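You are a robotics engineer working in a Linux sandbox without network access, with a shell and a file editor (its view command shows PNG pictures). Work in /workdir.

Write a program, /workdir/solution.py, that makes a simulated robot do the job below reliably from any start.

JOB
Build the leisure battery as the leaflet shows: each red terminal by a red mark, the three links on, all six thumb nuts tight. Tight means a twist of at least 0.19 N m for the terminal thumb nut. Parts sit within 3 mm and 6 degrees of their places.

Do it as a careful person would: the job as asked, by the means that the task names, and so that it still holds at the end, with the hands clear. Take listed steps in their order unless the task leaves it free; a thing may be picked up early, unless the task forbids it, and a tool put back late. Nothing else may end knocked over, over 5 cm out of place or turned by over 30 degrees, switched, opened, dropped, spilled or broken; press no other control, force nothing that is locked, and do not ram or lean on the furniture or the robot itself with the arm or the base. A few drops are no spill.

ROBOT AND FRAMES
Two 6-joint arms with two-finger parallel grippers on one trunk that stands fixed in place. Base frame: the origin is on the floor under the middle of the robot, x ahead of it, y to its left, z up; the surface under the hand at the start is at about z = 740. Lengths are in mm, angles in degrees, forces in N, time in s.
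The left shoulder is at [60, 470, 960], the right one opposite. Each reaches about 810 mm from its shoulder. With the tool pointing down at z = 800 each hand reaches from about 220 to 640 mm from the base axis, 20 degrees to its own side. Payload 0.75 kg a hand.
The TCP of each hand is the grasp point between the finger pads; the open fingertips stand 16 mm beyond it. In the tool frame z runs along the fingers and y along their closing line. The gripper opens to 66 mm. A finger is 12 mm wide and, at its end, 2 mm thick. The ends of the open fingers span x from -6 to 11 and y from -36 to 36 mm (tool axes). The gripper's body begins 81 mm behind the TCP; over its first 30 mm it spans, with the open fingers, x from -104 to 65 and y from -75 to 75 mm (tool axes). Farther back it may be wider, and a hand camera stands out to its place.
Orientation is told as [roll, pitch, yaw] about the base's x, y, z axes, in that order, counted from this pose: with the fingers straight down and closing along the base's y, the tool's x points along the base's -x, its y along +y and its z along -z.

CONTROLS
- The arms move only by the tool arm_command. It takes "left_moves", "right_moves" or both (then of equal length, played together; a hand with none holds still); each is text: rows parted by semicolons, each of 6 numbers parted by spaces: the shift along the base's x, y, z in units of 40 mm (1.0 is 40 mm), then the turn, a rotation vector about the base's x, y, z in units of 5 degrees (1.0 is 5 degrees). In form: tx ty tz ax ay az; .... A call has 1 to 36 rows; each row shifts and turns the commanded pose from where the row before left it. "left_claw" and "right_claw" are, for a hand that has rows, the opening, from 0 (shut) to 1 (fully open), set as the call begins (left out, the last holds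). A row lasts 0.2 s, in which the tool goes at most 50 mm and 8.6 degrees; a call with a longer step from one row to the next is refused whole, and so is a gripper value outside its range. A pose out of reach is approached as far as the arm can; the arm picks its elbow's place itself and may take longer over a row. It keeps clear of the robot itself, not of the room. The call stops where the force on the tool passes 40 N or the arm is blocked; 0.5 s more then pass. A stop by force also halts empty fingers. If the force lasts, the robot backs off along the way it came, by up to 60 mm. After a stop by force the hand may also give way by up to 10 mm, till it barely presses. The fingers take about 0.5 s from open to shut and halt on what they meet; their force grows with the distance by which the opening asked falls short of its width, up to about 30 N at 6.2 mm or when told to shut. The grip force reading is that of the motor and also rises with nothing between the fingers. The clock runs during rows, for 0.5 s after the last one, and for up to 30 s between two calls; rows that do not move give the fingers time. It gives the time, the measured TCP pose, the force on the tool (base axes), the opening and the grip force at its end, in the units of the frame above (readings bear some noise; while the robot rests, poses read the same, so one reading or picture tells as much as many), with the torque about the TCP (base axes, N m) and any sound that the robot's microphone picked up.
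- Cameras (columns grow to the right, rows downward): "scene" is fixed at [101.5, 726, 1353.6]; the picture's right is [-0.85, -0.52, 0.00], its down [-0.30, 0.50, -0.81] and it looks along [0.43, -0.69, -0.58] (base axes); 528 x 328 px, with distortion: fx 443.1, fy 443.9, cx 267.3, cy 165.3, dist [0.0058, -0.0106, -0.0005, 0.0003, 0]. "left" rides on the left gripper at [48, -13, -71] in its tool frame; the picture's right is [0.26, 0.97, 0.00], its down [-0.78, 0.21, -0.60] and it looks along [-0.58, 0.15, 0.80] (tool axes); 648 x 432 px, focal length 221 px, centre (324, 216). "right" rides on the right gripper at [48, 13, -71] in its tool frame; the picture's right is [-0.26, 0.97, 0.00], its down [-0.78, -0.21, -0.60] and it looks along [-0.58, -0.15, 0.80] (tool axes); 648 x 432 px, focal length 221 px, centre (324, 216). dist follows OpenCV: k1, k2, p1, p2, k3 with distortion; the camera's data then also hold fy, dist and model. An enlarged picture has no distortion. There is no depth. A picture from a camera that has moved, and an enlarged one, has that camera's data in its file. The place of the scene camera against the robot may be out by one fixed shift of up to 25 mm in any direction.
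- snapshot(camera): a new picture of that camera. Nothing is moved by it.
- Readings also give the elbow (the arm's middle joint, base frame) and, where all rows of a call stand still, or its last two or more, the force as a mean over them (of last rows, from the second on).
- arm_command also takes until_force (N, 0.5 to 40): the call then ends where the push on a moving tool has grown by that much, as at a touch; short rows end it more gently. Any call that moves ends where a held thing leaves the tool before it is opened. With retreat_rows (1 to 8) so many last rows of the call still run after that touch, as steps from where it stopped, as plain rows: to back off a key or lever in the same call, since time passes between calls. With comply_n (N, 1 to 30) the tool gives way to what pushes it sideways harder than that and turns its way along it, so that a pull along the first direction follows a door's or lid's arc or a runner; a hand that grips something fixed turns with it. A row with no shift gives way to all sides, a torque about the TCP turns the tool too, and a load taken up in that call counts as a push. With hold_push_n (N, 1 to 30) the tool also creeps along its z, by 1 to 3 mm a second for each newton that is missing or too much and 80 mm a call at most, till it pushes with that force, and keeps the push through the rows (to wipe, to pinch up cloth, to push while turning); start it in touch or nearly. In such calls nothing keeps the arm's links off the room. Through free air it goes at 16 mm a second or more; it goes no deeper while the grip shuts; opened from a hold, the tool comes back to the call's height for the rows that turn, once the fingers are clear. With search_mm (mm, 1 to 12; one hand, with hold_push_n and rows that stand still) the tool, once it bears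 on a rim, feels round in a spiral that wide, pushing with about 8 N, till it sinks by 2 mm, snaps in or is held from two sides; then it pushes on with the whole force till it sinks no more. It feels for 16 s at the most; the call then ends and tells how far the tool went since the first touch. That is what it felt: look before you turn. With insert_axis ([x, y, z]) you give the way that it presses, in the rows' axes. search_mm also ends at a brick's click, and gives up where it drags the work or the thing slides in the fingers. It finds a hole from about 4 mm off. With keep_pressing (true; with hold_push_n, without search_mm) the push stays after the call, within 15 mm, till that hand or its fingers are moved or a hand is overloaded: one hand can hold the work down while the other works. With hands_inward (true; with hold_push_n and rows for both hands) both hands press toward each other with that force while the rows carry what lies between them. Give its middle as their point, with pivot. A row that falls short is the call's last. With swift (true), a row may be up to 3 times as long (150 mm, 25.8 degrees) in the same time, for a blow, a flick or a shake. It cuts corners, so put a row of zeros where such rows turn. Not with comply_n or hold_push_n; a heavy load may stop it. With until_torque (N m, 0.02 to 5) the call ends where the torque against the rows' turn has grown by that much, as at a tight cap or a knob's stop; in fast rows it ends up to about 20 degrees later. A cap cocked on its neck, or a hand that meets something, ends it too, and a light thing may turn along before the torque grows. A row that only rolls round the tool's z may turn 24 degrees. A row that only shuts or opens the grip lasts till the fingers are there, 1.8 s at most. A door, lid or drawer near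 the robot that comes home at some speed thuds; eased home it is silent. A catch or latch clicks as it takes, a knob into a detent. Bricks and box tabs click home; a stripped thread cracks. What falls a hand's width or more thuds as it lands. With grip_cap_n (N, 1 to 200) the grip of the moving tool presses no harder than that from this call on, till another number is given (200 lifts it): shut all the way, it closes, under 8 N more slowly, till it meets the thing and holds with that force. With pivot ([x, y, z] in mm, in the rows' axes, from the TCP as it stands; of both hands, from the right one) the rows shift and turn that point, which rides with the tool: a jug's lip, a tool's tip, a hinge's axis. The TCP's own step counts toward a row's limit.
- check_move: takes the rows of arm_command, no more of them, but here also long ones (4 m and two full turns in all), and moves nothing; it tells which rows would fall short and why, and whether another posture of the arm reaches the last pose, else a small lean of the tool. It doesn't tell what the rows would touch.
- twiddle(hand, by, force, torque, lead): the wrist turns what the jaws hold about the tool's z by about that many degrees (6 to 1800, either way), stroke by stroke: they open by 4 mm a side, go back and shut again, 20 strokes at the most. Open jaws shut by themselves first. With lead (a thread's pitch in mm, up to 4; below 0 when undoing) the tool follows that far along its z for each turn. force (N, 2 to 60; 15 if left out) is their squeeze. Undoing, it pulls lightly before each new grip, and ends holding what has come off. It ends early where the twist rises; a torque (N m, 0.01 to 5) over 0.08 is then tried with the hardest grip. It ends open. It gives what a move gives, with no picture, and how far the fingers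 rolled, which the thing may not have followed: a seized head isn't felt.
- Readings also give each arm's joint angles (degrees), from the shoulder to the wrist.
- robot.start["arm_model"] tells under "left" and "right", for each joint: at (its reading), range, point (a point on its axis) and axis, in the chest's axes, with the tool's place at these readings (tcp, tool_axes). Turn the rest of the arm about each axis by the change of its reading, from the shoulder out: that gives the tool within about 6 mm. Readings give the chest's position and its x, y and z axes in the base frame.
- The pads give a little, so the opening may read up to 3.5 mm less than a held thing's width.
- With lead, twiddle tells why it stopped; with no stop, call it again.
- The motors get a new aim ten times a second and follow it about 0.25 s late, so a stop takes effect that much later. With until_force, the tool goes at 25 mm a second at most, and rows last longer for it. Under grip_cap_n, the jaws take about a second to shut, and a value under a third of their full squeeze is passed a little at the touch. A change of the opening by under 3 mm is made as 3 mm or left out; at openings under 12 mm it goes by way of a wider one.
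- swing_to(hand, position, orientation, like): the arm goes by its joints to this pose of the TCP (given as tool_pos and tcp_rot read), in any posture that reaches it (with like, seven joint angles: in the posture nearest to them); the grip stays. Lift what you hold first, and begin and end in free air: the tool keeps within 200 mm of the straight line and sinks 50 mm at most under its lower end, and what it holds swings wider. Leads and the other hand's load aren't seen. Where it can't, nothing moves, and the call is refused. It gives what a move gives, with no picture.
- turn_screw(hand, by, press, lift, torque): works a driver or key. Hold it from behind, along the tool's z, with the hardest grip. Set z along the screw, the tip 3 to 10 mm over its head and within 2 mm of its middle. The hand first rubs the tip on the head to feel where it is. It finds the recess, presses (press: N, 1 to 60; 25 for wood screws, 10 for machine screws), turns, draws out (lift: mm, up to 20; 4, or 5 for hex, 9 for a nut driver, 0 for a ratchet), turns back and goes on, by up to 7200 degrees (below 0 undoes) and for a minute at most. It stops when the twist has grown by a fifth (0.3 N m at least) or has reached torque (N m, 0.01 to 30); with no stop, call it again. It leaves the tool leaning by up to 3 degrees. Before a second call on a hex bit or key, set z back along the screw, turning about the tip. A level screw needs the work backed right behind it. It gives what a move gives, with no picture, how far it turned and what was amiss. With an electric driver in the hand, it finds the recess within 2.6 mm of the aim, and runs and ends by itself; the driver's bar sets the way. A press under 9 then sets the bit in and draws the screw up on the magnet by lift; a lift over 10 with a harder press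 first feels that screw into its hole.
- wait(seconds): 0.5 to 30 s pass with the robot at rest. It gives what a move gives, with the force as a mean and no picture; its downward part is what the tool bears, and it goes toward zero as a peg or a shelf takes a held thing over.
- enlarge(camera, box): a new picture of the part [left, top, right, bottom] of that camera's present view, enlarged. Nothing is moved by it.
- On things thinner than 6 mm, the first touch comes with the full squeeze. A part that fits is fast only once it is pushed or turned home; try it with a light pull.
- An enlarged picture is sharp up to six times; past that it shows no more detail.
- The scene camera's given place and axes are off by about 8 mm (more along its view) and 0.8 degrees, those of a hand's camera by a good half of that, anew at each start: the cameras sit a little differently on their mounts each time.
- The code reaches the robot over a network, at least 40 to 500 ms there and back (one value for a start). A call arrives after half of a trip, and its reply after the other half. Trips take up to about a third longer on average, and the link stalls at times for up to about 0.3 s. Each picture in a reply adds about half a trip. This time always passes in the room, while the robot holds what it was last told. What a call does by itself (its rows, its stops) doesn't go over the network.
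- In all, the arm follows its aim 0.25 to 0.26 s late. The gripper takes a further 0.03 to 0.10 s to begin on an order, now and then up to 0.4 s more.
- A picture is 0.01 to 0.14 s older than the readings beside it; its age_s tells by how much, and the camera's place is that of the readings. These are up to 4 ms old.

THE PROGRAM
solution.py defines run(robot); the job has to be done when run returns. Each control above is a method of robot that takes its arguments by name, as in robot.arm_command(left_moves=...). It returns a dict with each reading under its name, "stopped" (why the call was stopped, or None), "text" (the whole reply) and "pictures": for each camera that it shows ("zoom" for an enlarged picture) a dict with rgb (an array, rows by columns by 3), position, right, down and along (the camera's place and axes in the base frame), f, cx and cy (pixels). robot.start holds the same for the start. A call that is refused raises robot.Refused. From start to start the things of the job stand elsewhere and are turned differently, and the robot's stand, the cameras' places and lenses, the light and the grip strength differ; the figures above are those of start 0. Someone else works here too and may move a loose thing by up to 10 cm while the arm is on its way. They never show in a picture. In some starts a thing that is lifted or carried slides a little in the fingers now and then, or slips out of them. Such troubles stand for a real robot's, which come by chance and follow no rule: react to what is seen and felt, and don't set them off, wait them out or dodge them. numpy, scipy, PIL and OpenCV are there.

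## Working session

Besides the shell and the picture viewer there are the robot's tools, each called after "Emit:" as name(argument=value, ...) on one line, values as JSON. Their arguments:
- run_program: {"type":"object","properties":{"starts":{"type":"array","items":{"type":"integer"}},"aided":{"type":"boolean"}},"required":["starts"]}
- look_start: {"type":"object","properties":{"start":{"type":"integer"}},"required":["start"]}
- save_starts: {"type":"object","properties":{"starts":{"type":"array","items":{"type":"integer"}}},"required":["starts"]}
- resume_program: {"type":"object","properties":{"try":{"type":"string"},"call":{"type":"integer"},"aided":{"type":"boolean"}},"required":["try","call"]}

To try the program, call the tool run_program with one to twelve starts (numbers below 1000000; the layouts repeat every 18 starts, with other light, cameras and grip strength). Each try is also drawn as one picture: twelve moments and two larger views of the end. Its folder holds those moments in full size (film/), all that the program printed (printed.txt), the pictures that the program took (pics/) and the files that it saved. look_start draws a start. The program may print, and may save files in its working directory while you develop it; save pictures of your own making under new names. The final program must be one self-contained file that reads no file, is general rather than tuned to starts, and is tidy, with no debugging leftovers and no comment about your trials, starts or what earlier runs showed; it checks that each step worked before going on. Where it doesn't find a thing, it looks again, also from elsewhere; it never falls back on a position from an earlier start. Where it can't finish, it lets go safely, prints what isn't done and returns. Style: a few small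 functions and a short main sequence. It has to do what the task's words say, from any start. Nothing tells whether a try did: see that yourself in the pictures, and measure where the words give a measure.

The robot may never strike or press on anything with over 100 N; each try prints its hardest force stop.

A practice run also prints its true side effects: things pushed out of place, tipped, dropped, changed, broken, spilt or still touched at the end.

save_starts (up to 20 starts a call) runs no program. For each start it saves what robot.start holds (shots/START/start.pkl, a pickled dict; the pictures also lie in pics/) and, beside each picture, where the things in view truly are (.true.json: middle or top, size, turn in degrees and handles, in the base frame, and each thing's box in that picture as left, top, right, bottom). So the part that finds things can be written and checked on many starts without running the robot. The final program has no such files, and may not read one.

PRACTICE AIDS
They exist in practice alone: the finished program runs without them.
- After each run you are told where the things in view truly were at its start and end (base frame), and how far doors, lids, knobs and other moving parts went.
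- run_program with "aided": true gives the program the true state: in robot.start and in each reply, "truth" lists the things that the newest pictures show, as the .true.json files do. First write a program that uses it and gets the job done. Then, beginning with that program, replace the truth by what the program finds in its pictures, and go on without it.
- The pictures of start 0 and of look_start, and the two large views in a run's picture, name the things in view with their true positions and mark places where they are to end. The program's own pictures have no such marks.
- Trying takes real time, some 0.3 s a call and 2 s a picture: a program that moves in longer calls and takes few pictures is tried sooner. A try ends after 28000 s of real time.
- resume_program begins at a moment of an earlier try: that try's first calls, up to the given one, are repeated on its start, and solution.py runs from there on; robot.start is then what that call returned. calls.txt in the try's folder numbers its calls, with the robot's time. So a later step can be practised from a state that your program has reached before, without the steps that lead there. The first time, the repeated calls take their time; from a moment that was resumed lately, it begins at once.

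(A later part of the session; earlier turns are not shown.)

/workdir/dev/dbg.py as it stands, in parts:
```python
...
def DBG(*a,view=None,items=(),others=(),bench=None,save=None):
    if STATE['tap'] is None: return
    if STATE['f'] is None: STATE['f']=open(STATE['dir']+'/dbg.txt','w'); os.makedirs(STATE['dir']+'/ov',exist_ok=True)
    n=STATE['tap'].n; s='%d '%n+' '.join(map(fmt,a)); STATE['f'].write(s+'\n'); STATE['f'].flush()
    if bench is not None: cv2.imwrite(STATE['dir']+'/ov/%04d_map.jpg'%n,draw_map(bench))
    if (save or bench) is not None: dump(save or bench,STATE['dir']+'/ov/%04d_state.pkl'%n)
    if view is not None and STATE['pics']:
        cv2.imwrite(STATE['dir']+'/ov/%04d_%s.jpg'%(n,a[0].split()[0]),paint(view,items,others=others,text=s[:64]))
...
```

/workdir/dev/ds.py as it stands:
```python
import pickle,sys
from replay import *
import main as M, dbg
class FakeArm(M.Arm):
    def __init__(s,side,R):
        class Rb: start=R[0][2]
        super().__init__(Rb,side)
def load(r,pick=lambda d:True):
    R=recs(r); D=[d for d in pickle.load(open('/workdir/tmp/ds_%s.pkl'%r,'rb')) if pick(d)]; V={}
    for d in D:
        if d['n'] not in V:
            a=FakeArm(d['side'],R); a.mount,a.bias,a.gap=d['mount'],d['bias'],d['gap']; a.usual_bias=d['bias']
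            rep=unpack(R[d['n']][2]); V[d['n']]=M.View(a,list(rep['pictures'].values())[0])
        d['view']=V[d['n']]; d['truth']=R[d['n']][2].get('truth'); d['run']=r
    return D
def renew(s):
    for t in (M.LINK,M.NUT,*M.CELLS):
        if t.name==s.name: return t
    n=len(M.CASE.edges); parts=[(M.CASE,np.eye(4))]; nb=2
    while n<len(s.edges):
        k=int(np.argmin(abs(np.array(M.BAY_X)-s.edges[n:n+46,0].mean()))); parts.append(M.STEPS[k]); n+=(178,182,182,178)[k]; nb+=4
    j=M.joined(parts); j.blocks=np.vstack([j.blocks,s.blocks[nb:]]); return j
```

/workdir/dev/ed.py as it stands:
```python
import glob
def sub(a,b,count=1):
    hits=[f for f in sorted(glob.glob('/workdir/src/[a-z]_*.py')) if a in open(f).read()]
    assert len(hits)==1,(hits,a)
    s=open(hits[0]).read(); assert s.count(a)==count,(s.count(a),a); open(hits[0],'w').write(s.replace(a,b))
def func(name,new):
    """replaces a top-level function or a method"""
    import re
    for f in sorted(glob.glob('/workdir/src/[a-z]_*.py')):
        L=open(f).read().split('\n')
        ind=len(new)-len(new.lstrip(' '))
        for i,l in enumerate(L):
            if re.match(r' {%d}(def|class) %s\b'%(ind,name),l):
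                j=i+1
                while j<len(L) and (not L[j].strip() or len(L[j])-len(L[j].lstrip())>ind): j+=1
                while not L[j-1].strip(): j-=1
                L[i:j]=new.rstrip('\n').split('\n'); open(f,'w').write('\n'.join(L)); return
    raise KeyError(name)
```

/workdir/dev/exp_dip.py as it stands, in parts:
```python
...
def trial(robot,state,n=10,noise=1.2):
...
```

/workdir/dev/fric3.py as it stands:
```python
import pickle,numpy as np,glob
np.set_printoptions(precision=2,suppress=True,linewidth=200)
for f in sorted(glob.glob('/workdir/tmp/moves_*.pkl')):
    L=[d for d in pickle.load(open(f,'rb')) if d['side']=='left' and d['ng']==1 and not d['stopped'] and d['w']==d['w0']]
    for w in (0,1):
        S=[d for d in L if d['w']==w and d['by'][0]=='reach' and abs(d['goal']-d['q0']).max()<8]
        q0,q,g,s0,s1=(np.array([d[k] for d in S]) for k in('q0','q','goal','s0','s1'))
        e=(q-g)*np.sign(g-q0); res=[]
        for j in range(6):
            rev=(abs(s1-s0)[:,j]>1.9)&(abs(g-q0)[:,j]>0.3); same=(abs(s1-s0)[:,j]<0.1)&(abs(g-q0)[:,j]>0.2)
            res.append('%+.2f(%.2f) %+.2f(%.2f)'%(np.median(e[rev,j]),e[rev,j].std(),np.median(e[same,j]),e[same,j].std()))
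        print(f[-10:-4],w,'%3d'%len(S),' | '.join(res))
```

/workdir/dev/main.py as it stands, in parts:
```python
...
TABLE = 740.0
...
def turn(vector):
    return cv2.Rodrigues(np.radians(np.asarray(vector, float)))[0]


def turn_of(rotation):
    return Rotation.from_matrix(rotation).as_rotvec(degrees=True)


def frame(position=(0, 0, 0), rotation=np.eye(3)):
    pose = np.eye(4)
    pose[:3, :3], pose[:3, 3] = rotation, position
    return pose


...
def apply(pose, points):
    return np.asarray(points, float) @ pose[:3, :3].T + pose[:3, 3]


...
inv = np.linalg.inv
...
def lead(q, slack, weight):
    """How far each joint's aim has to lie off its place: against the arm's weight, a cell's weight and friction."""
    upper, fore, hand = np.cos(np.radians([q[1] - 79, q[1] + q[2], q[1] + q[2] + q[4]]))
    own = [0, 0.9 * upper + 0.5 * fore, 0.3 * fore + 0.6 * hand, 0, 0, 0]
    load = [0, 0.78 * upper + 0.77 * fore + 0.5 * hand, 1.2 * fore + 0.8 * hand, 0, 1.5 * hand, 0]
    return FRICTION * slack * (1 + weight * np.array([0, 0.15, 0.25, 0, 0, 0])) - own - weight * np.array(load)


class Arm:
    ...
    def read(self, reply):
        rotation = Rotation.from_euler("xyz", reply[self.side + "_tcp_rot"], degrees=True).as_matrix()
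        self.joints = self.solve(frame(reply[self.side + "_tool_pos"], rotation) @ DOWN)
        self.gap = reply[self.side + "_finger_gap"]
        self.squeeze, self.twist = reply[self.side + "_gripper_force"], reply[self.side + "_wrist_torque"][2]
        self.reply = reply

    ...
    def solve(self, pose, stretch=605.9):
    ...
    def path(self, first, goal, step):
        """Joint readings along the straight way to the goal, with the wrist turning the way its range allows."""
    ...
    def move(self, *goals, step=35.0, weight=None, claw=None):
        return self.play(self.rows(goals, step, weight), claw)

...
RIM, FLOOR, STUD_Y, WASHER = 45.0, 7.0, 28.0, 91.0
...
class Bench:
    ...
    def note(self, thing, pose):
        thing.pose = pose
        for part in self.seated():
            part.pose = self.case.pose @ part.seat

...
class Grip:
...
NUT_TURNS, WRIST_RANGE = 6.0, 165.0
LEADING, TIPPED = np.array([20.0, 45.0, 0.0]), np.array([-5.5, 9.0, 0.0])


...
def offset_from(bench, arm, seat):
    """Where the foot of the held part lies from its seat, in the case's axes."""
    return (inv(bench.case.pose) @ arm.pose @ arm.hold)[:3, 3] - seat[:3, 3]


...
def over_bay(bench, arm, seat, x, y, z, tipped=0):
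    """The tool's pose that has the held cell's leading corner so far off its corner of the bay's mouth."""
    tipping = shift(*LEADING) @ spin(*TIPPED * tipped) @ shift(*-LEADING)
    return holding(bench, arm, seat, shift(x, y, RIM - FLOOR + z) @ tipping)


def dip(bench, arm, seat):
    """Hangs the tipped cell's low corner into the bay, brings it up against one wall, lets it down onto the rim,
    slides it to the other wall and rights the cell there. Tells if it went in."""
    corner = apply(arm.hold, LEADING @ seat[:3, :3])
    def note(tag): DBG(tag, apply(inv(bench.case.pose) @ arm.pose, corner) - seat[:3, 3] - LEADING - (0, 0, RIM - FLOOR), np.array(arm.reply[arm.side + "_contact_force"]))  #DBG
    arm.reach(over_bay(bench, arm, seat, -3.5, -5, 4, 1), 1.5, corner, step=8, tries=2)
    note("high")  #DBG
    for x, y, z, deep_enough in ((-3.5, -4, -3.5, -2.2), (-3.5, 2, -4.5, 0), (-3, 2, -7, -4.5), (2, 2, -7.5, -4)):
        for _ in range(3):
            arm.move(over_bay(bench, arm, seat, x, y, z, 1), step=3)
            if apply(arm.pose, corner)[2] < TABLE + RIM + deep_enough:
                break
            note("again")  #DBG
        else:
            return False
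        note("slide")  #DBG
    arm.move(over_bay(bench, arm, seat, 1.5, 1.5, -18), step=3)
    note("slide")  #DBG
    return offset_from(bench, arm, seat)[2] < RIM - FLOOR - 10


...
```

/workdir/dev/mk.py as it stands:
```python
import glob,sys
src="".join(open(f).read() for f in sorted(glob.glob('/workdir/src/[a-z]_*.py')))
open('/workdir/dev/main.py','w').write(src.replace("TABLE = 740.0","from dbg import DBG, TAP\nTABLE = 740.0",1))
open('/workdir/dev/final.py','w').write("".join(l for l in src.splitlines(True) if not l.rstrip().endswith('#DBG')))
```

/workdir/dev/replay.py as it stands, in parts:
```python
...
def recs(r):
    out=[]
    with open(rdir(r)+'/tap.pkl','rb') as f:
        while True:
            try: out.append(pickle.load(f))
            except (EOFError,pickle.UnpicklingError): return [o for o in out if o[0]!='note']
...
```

Emit:
resume_program(try="038_start101", call=278, aided=true)

```text
start 101: the program ran to its end; ended at 780 s after 146 calls; force stops 1, the hardest at 40 N; side effects: leisure cell is still touched; picture: runs/039_start101/film.png
truly, at the start (base frame, mm): cell case middle [387.0, -23.0, 764.0], turned -84.0 degrees; minus end cell middle [330.0, 251.0, 791.0], turned 14.0 degrees; link cell middle [198.0, -75.0, 789.0], turned 0.0 degrees; link cell middle [535.0, 261.0, 789.0], turned 111.0 degrees; plus end cell middle [528.0, 357.0, 791.0], turned 103.0 degrees; copper cell link middle [258.0, -89.0, 746.0], turned 55.0 degrees; copper cell link middle [363.0, -220.0, 746.0], turned -79.0 degrees; copper cell link middle [455.0, -188.0, 746.0], turned 41.0 degrees; terminal thumb nut middle [321.0, -422.0, 751.0], turned 171.0 degrees; terminal thumb nut middle [207.0, -298.0, 751.0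], turned -9.0 degrees; terminal thumb nut middle [277.0, -274.0, 751.0], turned 136.0 degrees; terminal thumb nut middle [312.0, -222.0, 751.0], turned 150.0 degrees; terminal thumb nut middle [496.0, -343.0, 751.0], turned -142.0 degrees; terminal thumb nut middle [327.0, -322.0, 751.0], turned 10.0 degrees; pan support middle [415.0, -540.0, 764.0], turned -95.0 degrees; large burner lid middle [280.0, -490.0, 747.0], turned -90.0 degrees
truly, at the end (base frame, mm): cell case middle [255.0, 53.0, 764.0], turned -85.0 degrees; minus end cell middle [247.0, 139.0, 798.0], turned -85.0 degrees; link cell middle [255.0, 49.0, 796.0], turned -85.0 degrees; link cell middle [251.0, 94.0, 796.0], turned 95.0 degrees; plus end cell middle [258.0, -1.0, 853.0], turned 95.0 degrees; copper cell link middle [255.0, -133.0, 746.0], turned 145.0 degrees; copper cell link middle [363.0, -220.0, 746.0], turned -79.0 degrees; copper cell link middle [455.0, -188.0, 746.0], turned 41.0 degrees; terminal thumb nut middle [321.0, -422.0, 751.0], turned 171.0 degrees; terminal thumb nut middle [207.0, -298.0, 751.0], turned -9.0 degrees; terminal thumb nut middle [277.0, -274.0, 751.0], turned 136.0 degrees; terminal thumb nut middle [312.0, -222.0, 751.0], turned 150.0 degrees; terminal thumb nut middle [496.0, -343.0, 751.0], turned -142.0 degrees; terminal thumb nut middle [327.0, -322.0, 751.0], turned 10.0 degrees; large burner lid middle [280.0, -490.0, 747.0], turned -90.0 degrees; pan support middle [415.0, -540.0, 764.0], turned -95.0 degrees
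truly, parts that move: radio tuning knob turns from 0 (shut) to 270 (open) degrees: 0 at the start, 0 to 0 on the way, 0 at the end
[1, 1, 1, 1, 0, 1, 1, 0, 0, 1]
```

```bash
cd /workdir; grep -E "NOISE|high|slide|again" runs/039_start101/dbg.txt | sed 's/\] \[.*/]/' | awk '/NOISE/{printf "\n"} {$1=""; printf "%s",$0}' | sed 's/slide//g; s/  */ /g'
```

```text
 NOISE [0. 0.] high [-4.4 -5.7 2. ] again [-0.7 -2.5 1.5] [-4.3 -4.6 -7.3] [-5.2 0. -4.8] [-0.4 1.2 -6.7] [-0.7 1.2 -7.4] [ 0.6 4.6 -23.5]
 NOISE [ 0. -0.] high [-2.9 -4.2 2. ] [-5.8 -4.4 -5.5] [ 1.4 3.8 -0.5] [-0.8 -5.8 -6.6] [-3.5 8.3 -6.4] [ 4.6 -0.4 -10.6]
 NOISE [0.9 0.4] high [-3.8 -4.9 6.4] again [-1.1 -2.6 -0.4] [-4.6 -2.4 -4.4] [-3.9 -0.6 -2.4] [-1.9 0.5 -6.4] [-1.9 0.8 -8.2] [ -0.1 3.9 -23.4]
 NOISE [-0.5 0.6] high [-4.4 -4.3 5.3] again [-2.1 -3.7 -1.6] [-2.6 -3.6 -2.5] [-3.8 0.4 -3.6] [-0.7 1. -6.4] [-1.1 1.4 -7.7] [ 0.6 2.8 -23.4]
 NOISE [0.4 0.3] high [-2.7 -5.5 3. ] again [-2.7 -3. 2.5] [-1.5 -0.9 -5.5] [-8. -2. -6.8] [-1.5 0.8 -6.2] again [-0.6 3.3 -3.3] [ 9.2 -3.2 -4.5] [ 8.2 7.2 -0.3]
 NOISE [0. 0.5] high [-2.4 -5.1 6.4] [-3.1 -4.6 -2.7] [-4.1 0.8 -3. ] [-1.4 0.2 -7.8] [-1.3 1.8 -7.5] [ 0.5 3.1 -22.4]
 NOISE [-0.7 -0.2] high [-5.9 -4.3 -0.3] [-4.5 -4.6 -5.4] again [-1.5 2. 3.1] [-2.6 0.8 -5.3] [-1.8 0.9 -7.3] [-0.8 1.8 -7.1] [ 0.7 3.1 -23.1]
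 NOISE [-0.5 0.6] high [-7.6 -6.5 0.1] again [-1.3 -5.2 -0.3] [-3.5 -2.7 -5.5] [-3.4 2.9 -0.6] again [ 0. -0.4 -3.8] [-0.6 1.4 -5.9] [-0.5 2.1 -5.7] [ 6.4 12.6 -1.4]
 NOISE [ 0. -0.3] high [-7.2 -6.9 1.5] again [ 0.2 -1.2 -1.4] [-4.7 -6.6 -3.3] again [-1.9 4.7 0.8] [-2.3 -0.7 -5. ] [-3. 2.6 -5.1] [ 2.2 3.9 -4.6] [ 5.6 14.9 -0.2]
 NOISE [-0.8 -0.3] high [-4.2 -5.9 6. ] again [-1.2 -3.5 -1.5] [-4.5 -1.4 -4.1] [-3.1 -0.2 -2.7] [-1.7 0.9 -8.6] [-0.3 1.3 -6.8] [ 0.5 2.5 -22.6]
```

```bash
cd /workdir/dev; cat > jt.py <<'E'
import sys; sys.path[:0]=['/workdir/dev']
from ds import *
from main import *
np.set_printoptions(precision=2,suppress=True,linewidth=200,formatter={'float':lambda v:'%5.2f'%v})
R=recs(sys.argv[1]); a=FakeArm('left',R); cmd=None
for n in range(int(sys.argv[2]),int(sys.argv[3])+1):
    name,k,r=R[n]
    if name!='arm_command':
        if 'left_tool_pos' in r: a.read(r); print(n,name,a.joints-q0)
        continue
    a.read(r); q=a.joints
    if cmd is None: a.weight=1; cmd=a.aim; c0=a.solve(cmd); q0=q; print(q); continue
    M=np.array([[float(v) for v in x.split()] for x in k['left_moves'].split(';')])
    for m in M: cmd=frame(cmd[:3,3]+m[:3]*40,turn(m[3:]*5)@cmd[:3,:3])
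    c=a.solve(cmd); print(n,len(M),'dc',c-c0,'dq',q-q0,'c-q',c-q-lead(q,0,1),r['stopped'] or ''); c0,q0=c,q
E
python3 jt.py 39 12 75
```

```text
[-66.22 46.47 -41.58 -0.57 95.05 -72.02]
14 2 dc [ 0.14 -2.23  3.03 -0.29 -2.16 -0.01] dq [ 0.08 -0.10  1.94 -0.24 -1.34  0.15] c-q [ 0.06 -2.13  1.07 -0.05 -0.84 -0.16] 
15 3 dc [ 0.16  0.40  1.01 -0.04 -1.43  0.01] dq [ 0.29  0.02  0.00 -0.17 -0.90  0.06] c-q [-0.07 -1.74  2.10  0.08 -1.34 -0.21] 
16 3 dc [-0.37  0.29  0.95  0.43 -0.46 -0.17] dq [-0.06 -0.03  1.78 -0.04 -1.21  0.00] c-q [-0.39 -1.43  1.25  0.55 -0.60 -0.39] 
17 4 dc [ 0.75  1.83 -2.66  0.41  1.65  0.64] dq [ 0.31  0.42 -1.22  0.37  1.03  0.48] c-q [ 0.05 -0.01 -0.20  0.59  0.01 -0.22] 
18 3 dc [ 0.18  0.49 -0.53 -0.32 -0.81  0.02] dq [ 0.01  0.93 -1.42 -0.14  0.11 -0.10] c-q [ 0.21 -0.43  0.70  0.42 -0.90 -0.11] 
19 2 dc [-0.04  0.97 -1.68  0.04  1.41 -0.34] dq [ 0.10  0.88 -1.48 -0.14  1.16 -0.07] c-q [ 0.08 -0.33  0.49  0.60 -0.67 -0.37] 
20 17 dc [-1.73 -13.87 25.73  2.46 -24.41 -1.54] dq [-1.14 -11.43 24.61  2.34 -23.49 -1.40] c-q [-0.51 -2.95  1.78  0.72 -1.32 -0.51] 
21 3 dc [-0.00 -0.95 -2.28  0.00  2.87  0.00] dq [-0.03 -1.05 -0.98  0.05  1.90 -0.10] c-q [-0.48 -2.86  0.50  0.67 -0.35 -0.41] 
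22 5 dc [-0.43 -1.73 -1.97 -0.60  3.29  0.48] dq [-0.46 -2.12 -1.81 -0.40  3.10  0.43] c-q [-0.45 -2.48  0.39  0.47 -0.13 -0.36] 
24 10 dc [ 0.69 12.80 -18.45 -0.22 17.20 -0.58] dq [ 0.33 10.72 -18.48 -0.07 16.98 -0.64] c-q [-0.09 -0.25  0.24  0.32 -0.15 -0.30] 
26 2 dc [-0.10  0.27  1.97 -0.03 -1.48  0.74] dq [ 0.06  0.37  1.21 -0.06 -1.34  0.45] c-q [-0.25 -0.34  0.98  0.35 -0.30 -0.01] 
27 3 dc [ 0.01  0.30  0.52  0.21 -0.65 -0.10] dq [-0.00  0.70  0.19  0.14 -0.10 -0.00] c-q [-0.24 -0.75  1.29  0.43 -0.88 -0.11] 
28 4 dc [ 0.66  0.22 -1.59  0.04 -0.26  0.62] dq [ 0.46  0.34 -1.64  0.25 -0.12  0.40] c-q [-0.04 -0.85  1.39  0.22 -0.98  0.11] 
29 4 dc [ 0.11  0.12  2.02 -0.42 -0.34  0.14] dq [-0.40 -0.16  1.44 -0.81 -0.47  0.62] c-q [ 0.47 -0.58  1.95  0.60 -0.87 -0.38] 
30 4 dc [ 0.34  1.60 -3.73  0.99  1.75 -1.10] dq [ 0.85  1.76 -3.19  1.06  2.00 -1.05] c-q [-0.04 -0.71  1.40  0.54 -1.13 -0.43] 
31 17 dc [-2.26 -13.51 25.30  1.93 -24.40 -1.80] dq [-2.12 -12.69 24.60  1.76 -23.13 -1.27] c-q [-0.18 -1.72  2.30  0.71 -2.11 -0.96] 
32 3 dc [ 0.00 -1.02 -2.19 -0.07  2.85  0.20] dq [ 0.36 -0.04 -0.44 -0.03  1.14 -0.51] c-q [-0.54 -2.70  0.53  0.66 -0.42 -0.25] 
33 5 dc [-0.33 -1.36 -2.49  0.07  3.51  0.32] dq [-0.33 -1.43 -2.57  0.06  3.34  0.18] c-q [-0.54 -2.63  0.66  0.67 -0.23 -0.11] 
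35 14 dc [ 5.32 16.60 -24.60 -12.30 24.13  1.60] dq [ 4.82 14.72 -25.19 -11.43 24.26  1.91] c-q [-0.05 -0.57  0.96 -0.19 -0.71 -0.43] 
36 2 dc [ 0.05  0.79 -0.82 -0.28  0.15 -1.10] dq [ 0.09  1.04 -1.16 -0.52  0.22 -0.81] c-q [-0.08 -0.79  1.30  0.05 -0.78 -0.72] 
38 2 dc [ 0.11 -2.52  2.88 -0.03 -1.79  1.18] dq [ 0.15 -0.40  2.68 -0.05 -1.57  1.03] c-q [-0.12 -2.93  1.48  0.06 -1.03 -0.57] 
39 2 dc [-0.12 -0.32 -1.64  0.11  0.91 -0.71] dq [-0.02 -0.71 -0.42  0.02  0.35 -0.33] c-q [-0.21 -2.54  0.28  0.15 -0.45 -0.95] 
40 5 dc [ 0.16  2.32  1.94  0.12 -1.92  0.82] dq [ 0.13  0.60  0.14 -0.01 -1.14  0.12] c-q [-0.19 -0.80  2.08  0.28 -1.22 -0.24] 
41 3 dc [-0.14  0.09  0.50  0.16 -0.00  0.24] dq [ 0.01  0.05  0.72  0.31 -0.21  0.23] c-q [-0.34 -0.77  1.84  0.13 -1.03 -0.24] 
42 3 dc [ 0.60  0.78 -2.41 -0.43  1.34  0.48] dq [ 0.28  0.31 -0.96 -0.16  0.76  0.69] c-q [-0.02 -0.30  0.40 -0.15 -0.45 -0.46] 
43 3 dc [ 0.19  0.71 -0.47  0.05 -0.88 -0.64] dq [ 0.04  1.01 -1.14 -0.13  0.11 -0.77] c-q [ 0.13 -0.58  1.06  0.03 -1.44 -0.33] 
44 3 dc [-0.12  1.21 -2.14  0.23  1.43  0.45] dq [-0.01  1.15 -1.79  0.05  1.22 -0.18] c-q [ 0.02 -0.52  0.71  0.21 -1.24  0.30] 
45 17 dc [-1.21 -14.76 27.04  1.38 -25.01  3.19] dq [-0.65 -12.53 26.23  1.24 -24.08  3.22] c-q [-0.55 -2.92  1.69  0.34 -1.89  0.27] 
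46 3 dc [-0.01 -0.93 -2.29  0.13  2.83 -0.81] dq [ 0.01 -0.83 -0.87  0.13  1.57 -0.13] c-q [-0.56 -3.02  0.29  0.34 -0.63 -0.41] 
47 5 dc [-0.52 -1.93 -2.00  0.03  3.37 -1.01] dq [-0.76 -2.41 -2.21  0.09  3.30 -0.73] c-q [-0.33 -2.55  0.56  0.29 -0.53 -0.69] 
48 2 dc [ 0.60  2.04  1.70 -0.29 -0.28 -0.24] dq [ 0.36 -0.06  0.94 -0.08 -0.17 -0.31] c-q [-0.09 -0.47  1.30  0.08 -0.66 -0.61] 
50 10 dc [-0.79 12.22 -22.19  1.19 18.91 -2.90] dq [-0.56 12.46 -22.03  0.94 18.81 -2.96] c-q [-0.31 -0.53  0.95  0.32 -0.80 -0.55] 
52 3 dc [ 0.53 -2.52  3.64  0.16 -2.37  0.82] dq [ 0.20 -0.43  3.33  0.22 -2.39  0.53] c-q [ 0.01 -2.64  1.24  0.26 -0.79 -0.25] 
53 2 dc [-0.05 -0.29 -1.55 -0.14  1.17 -0.43] dq [ 0.04 -0.46 -0.52  0.04  0.76 -0.07] c-q [-0.09 -2.47  0.22  0.09 -0.38 -0.61] 
54 4 dc [ 0.09  2.14  2.05 -0.18 -2.06  0.50] dq [ 0.02  0.50  0.36 -0.10 -1.15  0.01] c-q [-0.01 -0.83  1.92  0.01 -1.29 -0.12] 
55 2 dc [ 0.01 -0.22  0.42  0.14 -0.16  0.18] dq [ 0.01  0.05  0.09  0.05 -0.03  0.13] c-q [-0.01 -1.09  2.24  0.10 -1.41 -0.06] 
56 4 dc [ 0.58  0.81 -1.69  0.20  0.93  0.57] dq [ 0.51  0.37 -0.48 -0.02  0.33  0.71] c-q [ 0.06 -0.65  1.02  0.32 -0.82 -0.20] 
57 3 dc [ 0.04  0.49 -0.26  0.13 -0.86 -0.43] dq [-0.03  0.91 -1.18 -0.10  0.14 -0.36] c-q [ 0.14 -1.05  1.94  0.55 -1.82 -0.27] 
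58 3 dc [-0.33  1.01 -1.70  0.17  1.34 -0.26] dq [-0.09  0.71 -1.06  0.25  0.79 -0.02] c-q [-0.11 -0.75  1.29  0.48 -1.28 -0.52] 
59 17 dc [-1.20 -13.99 25.70  1.26 -24.26  1.76] dq [-0.97 -12.03 25.48  1.41 -23.92  1.20] c-q [-0.33 -2.89  1.69  0.32 -1.35  0.04] 
60 3 dc [-0.01 -0.95 -2.28  0.10  2.85 -0.70] dq [ 0.00 -1.10 -0.78 -0.02  1.67 -0.23] c-q [-0.34 -2.74  0.21  0.44 -0.17 -0.43] 
61 5 dc [-0.37 -1.27 -2.86  0.04  3.94 -0.42] dq [-0.18 -1.39 -3.27  0.06  4.24 -0.34] c-q [-0.54 -2.62  0.66  0.42 -0.46 -0.51] 
63 10 dc [ 0.02 13.47 -19.49 -0.73 17.94 -2.00] dq [-0.09 11.53 -19.88 -0.65 17.82 -1.72] c-q [-0.42 -0.52  0.86  0.34 -0.58 -0.79] 
64 2 dc [ 0.24  0.65 -0.61  0.84  0.29 -0.39] dq [-0.00  0.70 -0.58  0.69  0.20 -0.81] c-q [-0.18 -0.56  0.83  0.49 -0.51 -0.36] 
66 2 dc [ 0.35 -2.22  2.52 -0.73 -1.50  1.06] dq [ 0.15  0.03  1.61 -0.05 -0.80  0.82] c-q [ 0.01 -2.82  1.72 -0.19 -1.23 -0.12] 
67 2 dc [-0.04 -0.46  0.03 -0.21 -0.17 -0.61] dq [ 0.05 -0.68  0.62 -0.47 -0.76 -0.16] c-q [-0.07 -2.60  1.15  0.08 -0.62 -0.58] 
68 4 dc [ 0.07  2.23  0.55  0.70 -0.66  0.64] dq [ 0.12 -0.15  0.38  0.25 -0.49  0.11] c-q [-0.12 -0.22  1.32  0.52 -0.78 -0.05] 
69 3 dc [-0.22  0.69 -0.77  0.03 -0.04  0.09] dq [ 0.01  1.55 -1.32  0.29  0.25  0.33] c-q [-0.36 -1.05  1.86  0.25 -1.09 -0.28] 
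70 3 dc [ 0.63 -1.35  0.25 -0.53  0.84  0.28] dq [ 0.36 -0.10  0.50 -0.34  0.76  0.28] c-q [-0.09 -2.32  1.58  0.06 -1.04 -0.28] 
71 3 dc [ 0.10  1.36 -0.80  0.54 -1.57  0.02] dq [ 0.01 -0.04 -0.13  0.05 -1.16  0.22] c-q [ 0.01 -0.90  0.95  0.55 -1.42 -0.48] 
72 3 dc [-0.27  1.62 -2.82  0.10  2.04 -0.96] dq [-0.00  1.36 -3.07  0.24  2.11 -1.24] c-q [-0.26 -0.62  1.19  0.40 -1.49 -0.20] 
73 3 dc [-0.25  0.32  0.81 -0.58 -1.24  1.16] dq [-0.69 -0.07  0.26 -0.42 -1.32  1.50] c-q [ 0.19 -0.22  1.77  0.24 -1.39 -0.55] 
74 16 dc [-0.49 -13.88 25.65  2.10 -22.94 -0.09] dq [-0.13 -14.07 25.54  1.64 -22.91 -0.07] c-q [-0.17 -0.22  2.11  0.70 -1.12 -0.57] 
75 3 dc [ 0.00 -1.04 -2.15  0.05  2.82 -0.56] dq [-0.06  0.04 -0.55  0.38  1.94 -0.60] c-q [-0.11 -1.31  0.48  0.36 -0.29 -0.53] 
```

```bash
cd /workdir/dev; cat > e1.py <<'E'
from ed import *
sub('''    for x, y, z, deep_enough in ((-3.5, -4, -3.5, -2.2), (-3.5, 2, -4.5, 0), (-3, 2, -7, -4.5), (2, 2, -7.5, -4)):
        for _ in range(3):
            arm.move(over_bay(bench, arm, seat, x, y, z, 1), step=3)
            if apply(arm.pose, corner)[2] < TABLE + RIM + deep_enough:
                break
            note("again")  #DBG
        else:
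            return False
        note("slide")  #DBG
    arm.move(over_bay(bench, arm, seat, 1.5, 1.5, -18), step=3)
    note("slide")  #DBG
    return offset_from(bench, arm, seat)[2] < RIM - FLOOR - 10
''','''    stage, setbacks = 0, 0
    while stage < len(DIP) and setbacks < 5:
        *place, deep_enough = DIP[stage]
        arm.move(over_bay(bench, arm, seat, *place, 1), step=3)
        depth = TABLE + RIM - apply(arm.pose, corner)[2]
        note("slide" if depth > deep_enough else "again")  #DBG
        if depth > deep_enough:
            stage += 1
        else:
            stage, setbacks = stage if depth > 1.5 else 0, setbacks + max(stage - 1, 1)
    if setbacks < 5:
        arm.move(over_bay(bench, arm, seat, 1, 1, -20), step=3)
        note("slide")  #DBG
    return offset_from(bench, arm, seat)[2] < RIM - FLOOR - 12
''')
sub("np.array([-5.5, 9.0, 0.0])","np.array([-5.5, 9.0, 0.0])\nDIP = ((-3.5, -4, -3.5, 2.2), (-3.5, 3, -4.5, 2.2), (-3, 3, -7, 4.5), (2, 3, -8, 4.5), (2, 3, -13, 9))")
E
python3 e1.py; python3 mk.py; cat > dp.sh <<'E'
grep -E "NOISE|high|slide|again" /workdir/runs/$1*/dbg.txt | sed 's/\] \[.*/]/' | awk '/NOISE/{printf "\n"} {$1=""; printf "%s",$0}' | sed 's/slide//g; s/  */ /g; s/NOISE//; s/again /!/g'
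E
cd ..;cat > solution.py <<'E'
import sys; sys.path[:0]=['/workdir/dev']
from exp_dip import *
def run(robot): trial(robot,'/workdir/runs/038_start101/ov/0278_state.pkl',14,1.0)
E
```

```text
(no output)
```

Emit:
resume_program(try="038_start101", call=278)

```text
start 101: the program ran to its end; ended at 953 s after 242 calls; force stops 2, the hardest at 40 N; side effects: leisure cell is still touched; picture: runs/040_start101/film.png
truly, at the start (base frame, mm): cell case middle [387.0, -23.0, 764.0], turned -84.0 degrees; minus end cell middle [330.0, 251.0, 791.0], turned 14.0 degrees; link cell middle [198.0, -75.0, 789.0], turned 0.0 degrees; link cell middle [535.0, 261.0, 789.0], turned 111.0 degrees; plus end cell middle [528.0, 357.0, 791.0], turned 103.0 degrees; copper cell link middle [258.0, -89.0, 746.0], turned 55.0 degrees; copper cell link middle [363.0, -220.0, 746.0], turned -79.0 degrees; copper cell link middle [455.0, -188.0, 746.0], turned 41.0 degrees; terminal thumb nut middle [321.0, -422.0, 751.0], turned 171.0 degrees; terminal thumb nut middle [207.0, -298.0, 751.0], turned -9.0 degrees; terminal thumb nut middle [277.0, -274.0, 751.0], turned 136.0 degrees; terminal thumb nut middle [312.0, -222.0, 751.0], turned 150.0 degrees; terminal thumb nut middle [496.0, -343.0, 751.0], turned -142.0 degrees; terminal thumb nut middle [327.0, -322.0, 751.0], turned 10.0 degrees; pan support middle [415.0, -540.0, 764.0], turned -95.0 degrees; large burner lid middle [280.0, -490.0, 747.0], turned -90.0 degrees
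truly, at the end (base frame, mm): cell case middle [255.0, 53.0, 764.0], turned -85.0 degrees; minus end cell middle [247.0, 139.0, 798.0], turned -85.0 degrees; link cell middle [255.0, 49.0, 796.0], turned -85.0 degrees; link cell middle [251.0, 94.0, 796.0], turned 95.0 degrees; plus end cell middle [264.0, 2.0, 846.0], turned 93.0 degrees; copper cell link middle [255.0, -133.0, 746.0], turned 145.0 degrees; copper cell link middle [363.0, -220.0, 746.0], turned -79.0 degrees; copper cell link middle [455.0, -188.0, 746.0], turned 41.0 degrees; terminal thumb nut middle [321.0, -422.0, 751.0], turned 171.0 degrees; terminal thumb nut middle [207.0, -298.0, 751.0], turned -9.0 degrees; terminal thumb nut middle [277.0, -274.0, 751.0], turned 136.0 degrees; terminal thumb nut middle [312.0, -222.0, 751.0], turned 150.0 degrees; terminal thumb nut middle [496.0, -343.0, 751.0], turned -142.0 degrees; terminal thumb nut middle [327.0, -322.0, 751.0], turned 10.0 degrees; large burner lid middle [280.0, -490.0, 747.0], turned -90.0 degrees; pan support middle [415.0, -540.0, 764.0], turned -95.0 degrees
[0, 0, 0, 0, 0, 1, 1, 1, 1, 0, 0, 1, 1, 0]
```

```bash
cd /workdir; sh dev/dp.sh 040
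```

```text
  [0. 0.] high [-4.1 -6.3 1.6] [-3.2 -5.8 -3.3] ![-2.2 5.1 0.6] [-3.3 -3.3 -4.2] [-3.3 2.4 -3.6] ![-1.4 3.5 -4.2] [-0.7 1.2 -5.6] [-0.2 1.8 -5.4] ![ 4.6 2.1 -5.6]
  [ 0. -0.] high [-3.7 -4.8 4.4] ![-1.7 -4.3 -0.5] [-5.3 -2.7 -4.8] ![-2.5 3.3 -1.3] [-3.8 -5.8 -7.3] [-4.5 0.8 -5.2] ![ 1.1 6.1 -1.8] [-0.2 -2.5 -6. ] [-1.2 5.6 -5.6] ![ 3.1 6.6 -5.5]
  [0.9 0.4] high [-5.6 -4.6 4.3] ![ 0.3 -2.7 -0.5] [-6.4 -5.7 -6.5] ![-1. 4.1 0.4] [-2.5 -3.4 -4.2] [-5.7 3.2 -3.6] [ 1.2 4. -4.5] [ 0.6 2.2 -5.4] ![ 2.5 2.4 -5.5]
  [-0.5 0.6] high [-5.7 -4.6 -2.5] [-5.2 -6.5 -8.4] ![-2.2 4.7 2.1] ![ 0.6 -1.6 7.8] ![-1.3 -5.5 3.3] [-3.6 -4.4 -6.1] [-2.2 0.1 -3.2] [ -1.7 -1.3 -11.5] ![-0.1 4.4 -3.6]
  [0.4 0.3] high [-4.3 -3.8 6. ] [-1.9 -4.6 -3.8] ![-3.5 4.7 0.7] [-3.6 -5.3 -7.2] ![-3.1 3.1 -1.4] [-3.6 -2.7 -4.2] [-4.3 3.2 -3.9] [-2.2 3. -5.3] [-0.1 3.8 -5.4] ![ 3.7 4.2 -5. ]
  [0. 0.5] high [-2.8 -5.5 3.5] ![-1.2 -4.2 0.6] [-4.2 -4.2 -3.4] [-3.6 1.4 -2.7] [-1.9 0.3 -8.7] [-0.5 4. -4.9] [ -0.8 4.3 -13.2] [ 1.9 4.2 -25.8]
  [-0.7 -0.2] high [-9.3 -8.5 -6.9] [ -4. -7. -10.6] ![-1.9 9.3 4.5] ![ 0.7 -3.7 5.8] ![-3. -3.7 7.2] [-1.5 -2.5 -3. ] [-3. 0. -3.2] ![ 1. 4.8 -4. ] [-1.9 -3.2 -8.1] [-3.2 7.4 -7.4] [ 0.5 2.1 -9.7] [ 5.5 -5.1 -14.5]
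  [-0.5 0.6] high [-3.7 -4.7 3.7] [-4.3 -6.5 -6.3] ![-2.3 3.5 -1.6] [-1.7 -1.4 -5.7] [-4.6 7.8 -5.6] [-1.3 6.5 -5.8] ![ 4.5 -1.9 -8.8] [ 4.8 -3.7 -10. ] [ 5.8 -9.3 -15.2]
  [ 0. -0.3] high [-5.4 -6.5 2.1] [-3.7 -5.5 -6.1] [-4.9 1.3 -2.6] [-3. -0.6 -7.9] [ -2.9 -1.3 -11.2] [ -3. 0.2 -10.6] [ -1.7 0.8 -26.2]
  [-0.8 -0.3] high [-6.4 -3.6 -0.7] [-4.9 -5.6 -9.3] ![-1.4 3.3 6.4] ![-1.8 -2.9 1.3] ![-1.1 -3.9 2.3] [-2.2 -4.3 -4.6] [-5.2 5.2 -3.3] [-1.6 2. -6. ] [-1.6 1.8 -6.1] ![ 2.3 0.3 -6.8]
  [ 0. -0.3] high [-5. -7.8 1.7] [-7.3 -4.2 -4.9] ![-5.2 1.6 -0.9] [-6. -7.7 -8.2] ![-7.1 1.2 -0.7] [-4.8 -5.8 -6.4] [-6.8 -3.6 -6. ] [-8.5 2.6 -7.1] [-5.1 0. -5.4] ![-3.3 -1.3 -8.1]
  [1.3 1. ] high [ -5.1 -7. -12.3] [ -5.3 -4. -10.7] [ -5.3 -1.5 -13. ] [ -4.9 2.1 -11.5] [-3.3 5.3 -6.4] [ 1.7 4.4 -10.1] [ 2. -1.3 -28.7]
  [-2.7 -1.9] high [-3. -6.8 2.7] ![-0.8 -1.3 -1.5] [-5.4 -4.4 -4.9] ![-4.5 1.7 -1.6] [-1. 2.6 -3.8] [-3.3 1.4 -6.7] [-0.8 2.9 -7.7] [ 2.3 3.4 -14.2] [ 3.2 1.4 -23.9]
  [-0.2 -0.4] high [-3.5 -4.7 3.4] ![-1.7 -1.3 3.1] [-5.6 -5. -8.4] ![-3.3 3. -0.4] [-3.7 -2.7 -5.5] [-3.2 0.5 -2.4] [-0.9 3.3 -5.5] [-0.2 3.2 -5.9] ![ 4.5 -0.1 -8. ]
```

```bash
cd /workdir/dev; cat > t13.py <<'E'
import glob,pickle,collections
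for d in sorted(glob.glob('/workdir/runs/0[0-3]*')):
    if int(d.split('/')[-1][:3])>31: continue
    try: f=open(d+'/tap.pkl','rb')
    except: continue
    c=collections.Counter()
    while True:
        try: name,k,r=pickle.load(f)
        except Exception: break
        for o in ('search_mm','hold_push_n','comply_n','until_force'):
            if o in k: c[o]+=1
    if c: print(d,dict(c))
E
python3 t13.py; cat /workdir/tmp/moves.log; python3 fric3.py 2>/dev/null
```

```text
/workdir/runs/013_start5 {'search_mm': 5, 'hold_push_n': 5}
Looking again: the minus cell slipped out of the fingers
Looking again: the plus cell does not go into its bay
Looking again: the plus cell does not go into its bay
Looking again: the plus cell does not go into its bay
Looking again: the plus cell does not go into its bay
Looking again: the plus cell slipped out of the fingers
Not done: plus cell, link, link, link, nut, nut, nut, nut, nut, nut
38_105 789 552
Looking again: the link cell does not go into its bay
The battery is built.
38_106 1067 672
Looking again: the fingers missed the nut
Looking again: the nut slipped out of the fingers
The battery is built.
38_110 1133 704
The battery is built.
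38_111 915 554
Looking again: the nut slipped out of the fingers
Looking again: no loose nut is to be seen
Looking again: no loose nut is to be seen
Looking again: no loose nut is to be seen
Looking again: no loose nut is to be seen
Looking again: no loose nut is to be seen
Not done: nut
38_109 1312 755
Looking again: the nut slipped out of the fingers
Looking again: the nut is not as it should be
Looking again: the nut is not as it should be
Looking again: the nut is not as it should be
Looking again: the nut slipped out of the fingers
Looking again: the nut is not as it should be
Not done: nut, nut, nut, nut
38_103 1046 605
38_101 0  38 +0.10(0.00) +0.28(0.00) | -0.01(0.15) +0.01(0.16) | +0.04(0.18) +0.10(0.25) | +0.39(0.15) +0.02(0.00) | +0.12(0.17) +0.13(0.25) | +0.16(0.21) -0.19(0.00)
38_101 1 201 +0.14(0.08) +0.18(0.21) | -0.33(0.24) -0.45(0.41) | -0.37(0.66) +0.23(0.34) | +0.27(0.18) +0.07(0.23) | -0.10(0.46) +0.27(0.28) | +0.25(0.22) +0.19(0.24)
38_102 0 179 +0.14(0.17) -0.01(0.13) | -0.05(0.30) +0.03(0.18) | +0.09(0.30) +0.03(0.32) | +0.20(0.18) +0.01(0.21) | +0.24(0.26) -0.03(0.34) | +0.20(0.25) +0.17(0.22)
38_102 1  34 +0.12(0.16) -0.06(0.00) | -0.26(0.23) -0.46(0.41) | -0.28(0.52) +0.17(0.26) | +0.22(0.08) +0.35(0.00) | -0.06(0.51) +0.26(0.26) | +0.29(0.23) -0.08(0.24)
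38_103 0 136 +0.25(0.16) -0.05(0.14) | -0.04(0.48) -0.02(0.22) | -0.14(0.33) +0.02(0.20) | +0.19(0.20) -0.00(0.22) | +0.03(0.32) -0.01(0.25) | +0.34(0.27) +0.14(0.21)
38_103 1  22 +0.24(0.06) -0.06(0.09) | -0.16(0.19) +0.07(0.37) | +0.06(0.38) +0.14(0.25) | +0.33(0.16) +0.16(0.23) | +0.16(0.44) +0.28(0.28) | +0.45(0.17) +0.09(0.32)
38_104 0 125 +0.06(0.13) +0.03(0.12) | +0.22(0.31) +0.03(0.22) | +0.25(0.36) +0.08(0.32) | +0.08(0.17) +0.04(0.13) | +0.11(0.23) -0.02(0.32) | +0.11(0.21) -0.04(0.19)
38_104 1  14 +0.02(0.08) +0.08(0.00) | -0.17(0.00) +0.12(0.14) | +0.01(0.31) +0.08(0.24) | +0.17(0.02) +0.12(0.00) | +0.09(0.25) +0.06(0.22) | +0.07(0.20) +0.09(0.27)
38_105 0  52 +0.19(0.08) +0.24(0.00) | +0.18(0.37) -0.00(0.15) | -0.14(0.21) -0.11(0.28) | +0.30(0.11) +0.14(0.20) | +0.23(0.27) +0.02(0.32) | +0.31(0.23) +0.30(0.25)
38_105 1 157 +0.05(0.28) +0.06(0.29) | -0.16(0.82) -0.05(0.35) | -0.03(0.22) -0.17(0.73) | +0.20(0.18) +0.09(0.28) | +0.22(0.18) +0.04(0.59) | +0.38(0.54) +0.16(0.27)
38_106 0 145 +0.06(0.12) +0.05(0.15) | +0.03(0.21) +0.04(0.22) | +0.10(0.49) +0.01(0.28) | +0.15(0.22) +0.05(0.16) | +0.07(0.39) -0.02(0.34) | +0.12(0.29) +0.23(0.27)
38_106 1  58 -0.02(0.14) -0.18(0.04) | -0.13(0.17) -0.41(0.53) | -0.09(0.58) +0.12(0.23) | +0.26(0.20) +0.00(0.16) | +0.23(0.47) +0.01(0.32) | +0.20(0.16) +0.05(0.18)
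38_109 0 188 +0.31(0.13) -0.01(0.28) | +0.06(0.58) -0.09(0.51) | +0.04(0.55) -0.16(0.41) | +0.25(0.19) -0.05(0.15) | +0.18(0.43) +0.00(0.39) | +0.17(0.22) +0.15(0.23)
38_109 1  14 +0.21(0.09) -0.07(0.00) | -0.02(0.10) +0.22(0.19) | -0.01(0.32) +0.08(0.26) | +0.14(0.22) +0.14(0.27) | +0.05(0.25) +0.15(0.29) | -0.33(0.05) +0.30(0.18)
38_110 0 182 +0.30(0.14) -0.08(0.18) | -0.11(0.27) +0.05(0.23) | +0.07(0.44) +0.11(0.33) | +0.19(0.19) +0.12(0.14) | +0.36(0.35) -0.04(0.32) | +0.16(0.26) +0.08(0.26)
38_110 1  51 +0.29(0.13) +0.13(0.19) | -0.35(0.13) -0.30(0.49) | -0.28(0.55) +0.07(0.31) | +0.20(0.11) +0.11(0.18) | +0.24(0.71) +0.17(0.37) | +0.24(0.20) -0.05(0.18)
38_111 0 156 +0.04(0.15) +0.07(0.11) | +0.00(0.35) +0.05(0.21) | -0.03(0.31) +0.06(0.31) | +0.19(0.18) +0.22(0.26) | +0.27(0.30) -0.06(0.29) | +0.26(0.23) +0.17(0.21)
38_111 1  17 -0.01(0.09) +nan(nan) | -0.14(0.11) +0.23(0.51) | -0.02(0.46) +0.27(0.31) | -0.04(0.23) +0.01(0.03) | +0.29(0.55) +0.27(0.45) | +0.28(0.12) +0.23(0.37)
```

```bash
cd /workdir/dev; cat > t13.py <<'E'
from ds import *
from main import *
np.set_printoptions(precision=2,suppress=True,linewidth=200)
for run in ('39','38_105','38_104'):
    R=recs(run); a=FakeArm('left',R); D={0:[],1:[]}
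    for n in range(2,len(R)):
        if R[n][0]=='enlarge' and R[n][1]['camera']=='left' and R[n-1][0]=='arm_command':
            a.read(R[n-1][2]); P=R[n][2]['pictures']['zoom']
            axes=np.array([P["right"],P["down"],P["along"]]).T
            q=a.solve(frame(P["position"],Rotation.from_matrix(axes).as_matrix())@inv(a.told_mount))
            D[int(14<a.gap<16.5)].append(q-a.joints)
    for w in D:
        if D[w]: print(run,w,len(D[w]),np.mean(D[w],0),np.std(D[w],0),abs(np.array(D[w])).max(0))
print(R[40][2].keys(), [ (R[n][0],R[n][2].get('t')) for n in range(40,50)])
E
python3 t13.py
```

```text
39 0 2 [-0.05 -0.05  0.01 -0.03  0.02 -0.09] [0.02 0.01 0.02 0.01 0.01 0.01] [0.07 0.06 0.03 0.04 0.04 0.11]
39 1 20 [-0.05  0.08 -0.25  0.    0.12 -0.06] [0.03 0.07 0.11 0.02 0.09 0.03] [0.15 0.21 0.47 0.04 0.26 0.12]
38_105 0 34 [-0.06 -0.18  0.24  0.09 -0.01 -0.17] [0.06 0.1  0.17 0.07 0.08 0.07] [0.16 0.35 0.63 0.4  0.22 0.38]
38_105 1 75 [-0.05 -0.25  0.28  0.07  0.04 -0.17] [0.04 0.06 0.07 0.04 0.06 0.06] [0.14 0.35 0.51 0.15 0.16 0.34]
38_104 0 105 [ 0.06 -0.04  0.02 -0.04  0.01  0.06] [0.05 0.1  0.19 0.04 0.09 0.07] [0.19 0.31 0.55 0.12 0.25 0.22]
38_104 1 14 [ 0.16 -0.07  0.08 -0.03  0.03  0.15] [0.02 0.05 0.08 0.03 0.06 0.04] [0.2  0.16 0.21 0.07 0.12 0.21]
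dict_keys(['stopped', 'text', '2.00 times; it has an f, cx and cy of its own', 'truth', 'pictures']) [('enlarge', None), ('arm_command', 61.5), ('snapshot', None), ('enlarge', None), ('arm_command', 63.4), ('snapshot', None), ('enlarge', None), ('arm_command', 66.2), ('arm_command', 67.4), ('snapshot', None)]
```

```bash
cd /workdir/dev; cat > t13.py <<'E'
from ds import *
from main import *
np.set_printoptions(precision=2,suppress=True,linewidth=200)
for run in ('39','38_105','38_104','38_108','38_102'):
    R=recs(run); a=FakeArm('left',R); D={0:[],1:[]}
    def off(r,P):
        a.read(r); axes=np.array([P["right"],P["down"],P["along"]]).T
        T=inv(a.pose)@frame(P["position"],Rotation.from_matrix(axes).as_matrix())@inv(a.told_mount)
        return np.r_[T[:3,3],turn_of(T[:3,:3])]
    print(run,'start',off(R[0][2],R[0][2]['pictures']['left']) if 'left' in R[0][2].get('pictures',{}) else None)
    same=[off(r,r['pictures']['left']) for name,k,r in R if name=='arm_command' and 'left' in (r.get('pictures') or {})]
    if same: print('  same reply',len(same),np.mean(same,0),np.std(same,0))
    for n in range(2,len(R)):
        if R[n][0]=='enlarge' and R[n][1]['camera']=='left' and R[n-1][0]=='arm_command':
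            o=off(R[n-1][2],R[n][2]['pictures']['zoom']); D[int(14<a.gap<16.5)].append(o)
    for w in D:
        if D[w]: print('  ',w,len(D[w]),np.mean(D[w],0),np.std(D[w],0))
E
python3 t13.py
```

```text
39 start None
   0 2 [ 0.31 -0.43 -0.39  0.03 -0.   -0.05] [0.06 0.18 0.05 0.01 0.03 0.01]
   1 20 [ 0.31 -0.63 -0.58  0.05 -0.02 -0.  ] [0.25 0.27 0.13 0.06 0.03 0.03]
38_105 start [ 1.76  0.42 -0.57 -0.06  0.02 -0.06]
   0 34 [ 0.6   0.58 -0.32 -0.01 -0.   -0.08] [0.8  0.53 0.24 0.08 0.08 0.03]
   1 75 [ 1.45  0.55 -0.32 -0.08  0.04 -0.09] [0.44 0.28 0.22 0.04 0.05 0.03]
38_104 start [0.26 0.48 0.   0.05 0.03 0.01]
   0 105 [ 0.49  0.15 -0.31 -0.01  0.03 -0.02] [0.34 0.47 0.19 0.04 0.04 0.04]
   1 14 [ 1.    0.67 -0.38  0.04 -0.02 -0.02] [0.13 0.13 0.15 0.04 0.03 0.02]
38_108 start [ 1.08 -0.02 -0.19 -0.01 -0.04 -0.04]
   0 20 [ 1.03 -0.04 -0.2  -0.04  0.03 -0.01] [0.41 0.23 0.29 0.04 0.06 0.03]
   1 24 [ 0.93  0.67 -0.31  0.   -0.02 -0.02] [0.22 0.38 0.21 0.04 0.04 0.03]
38_102 start [-0.06 -0.57 -0.55  0.   -0.08  0.02]
   0 142 [ 0.7   0.16 -0.32  0.01  0.03  0.01] [0.82 0.44 0.29 0.05 0.06 0.04]
   1 24 [ 0.23 -0.08 -0.42  0.02 -0.01  0.01] [0.42 0.72 0.23 0.04 0.06 0.03]
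```

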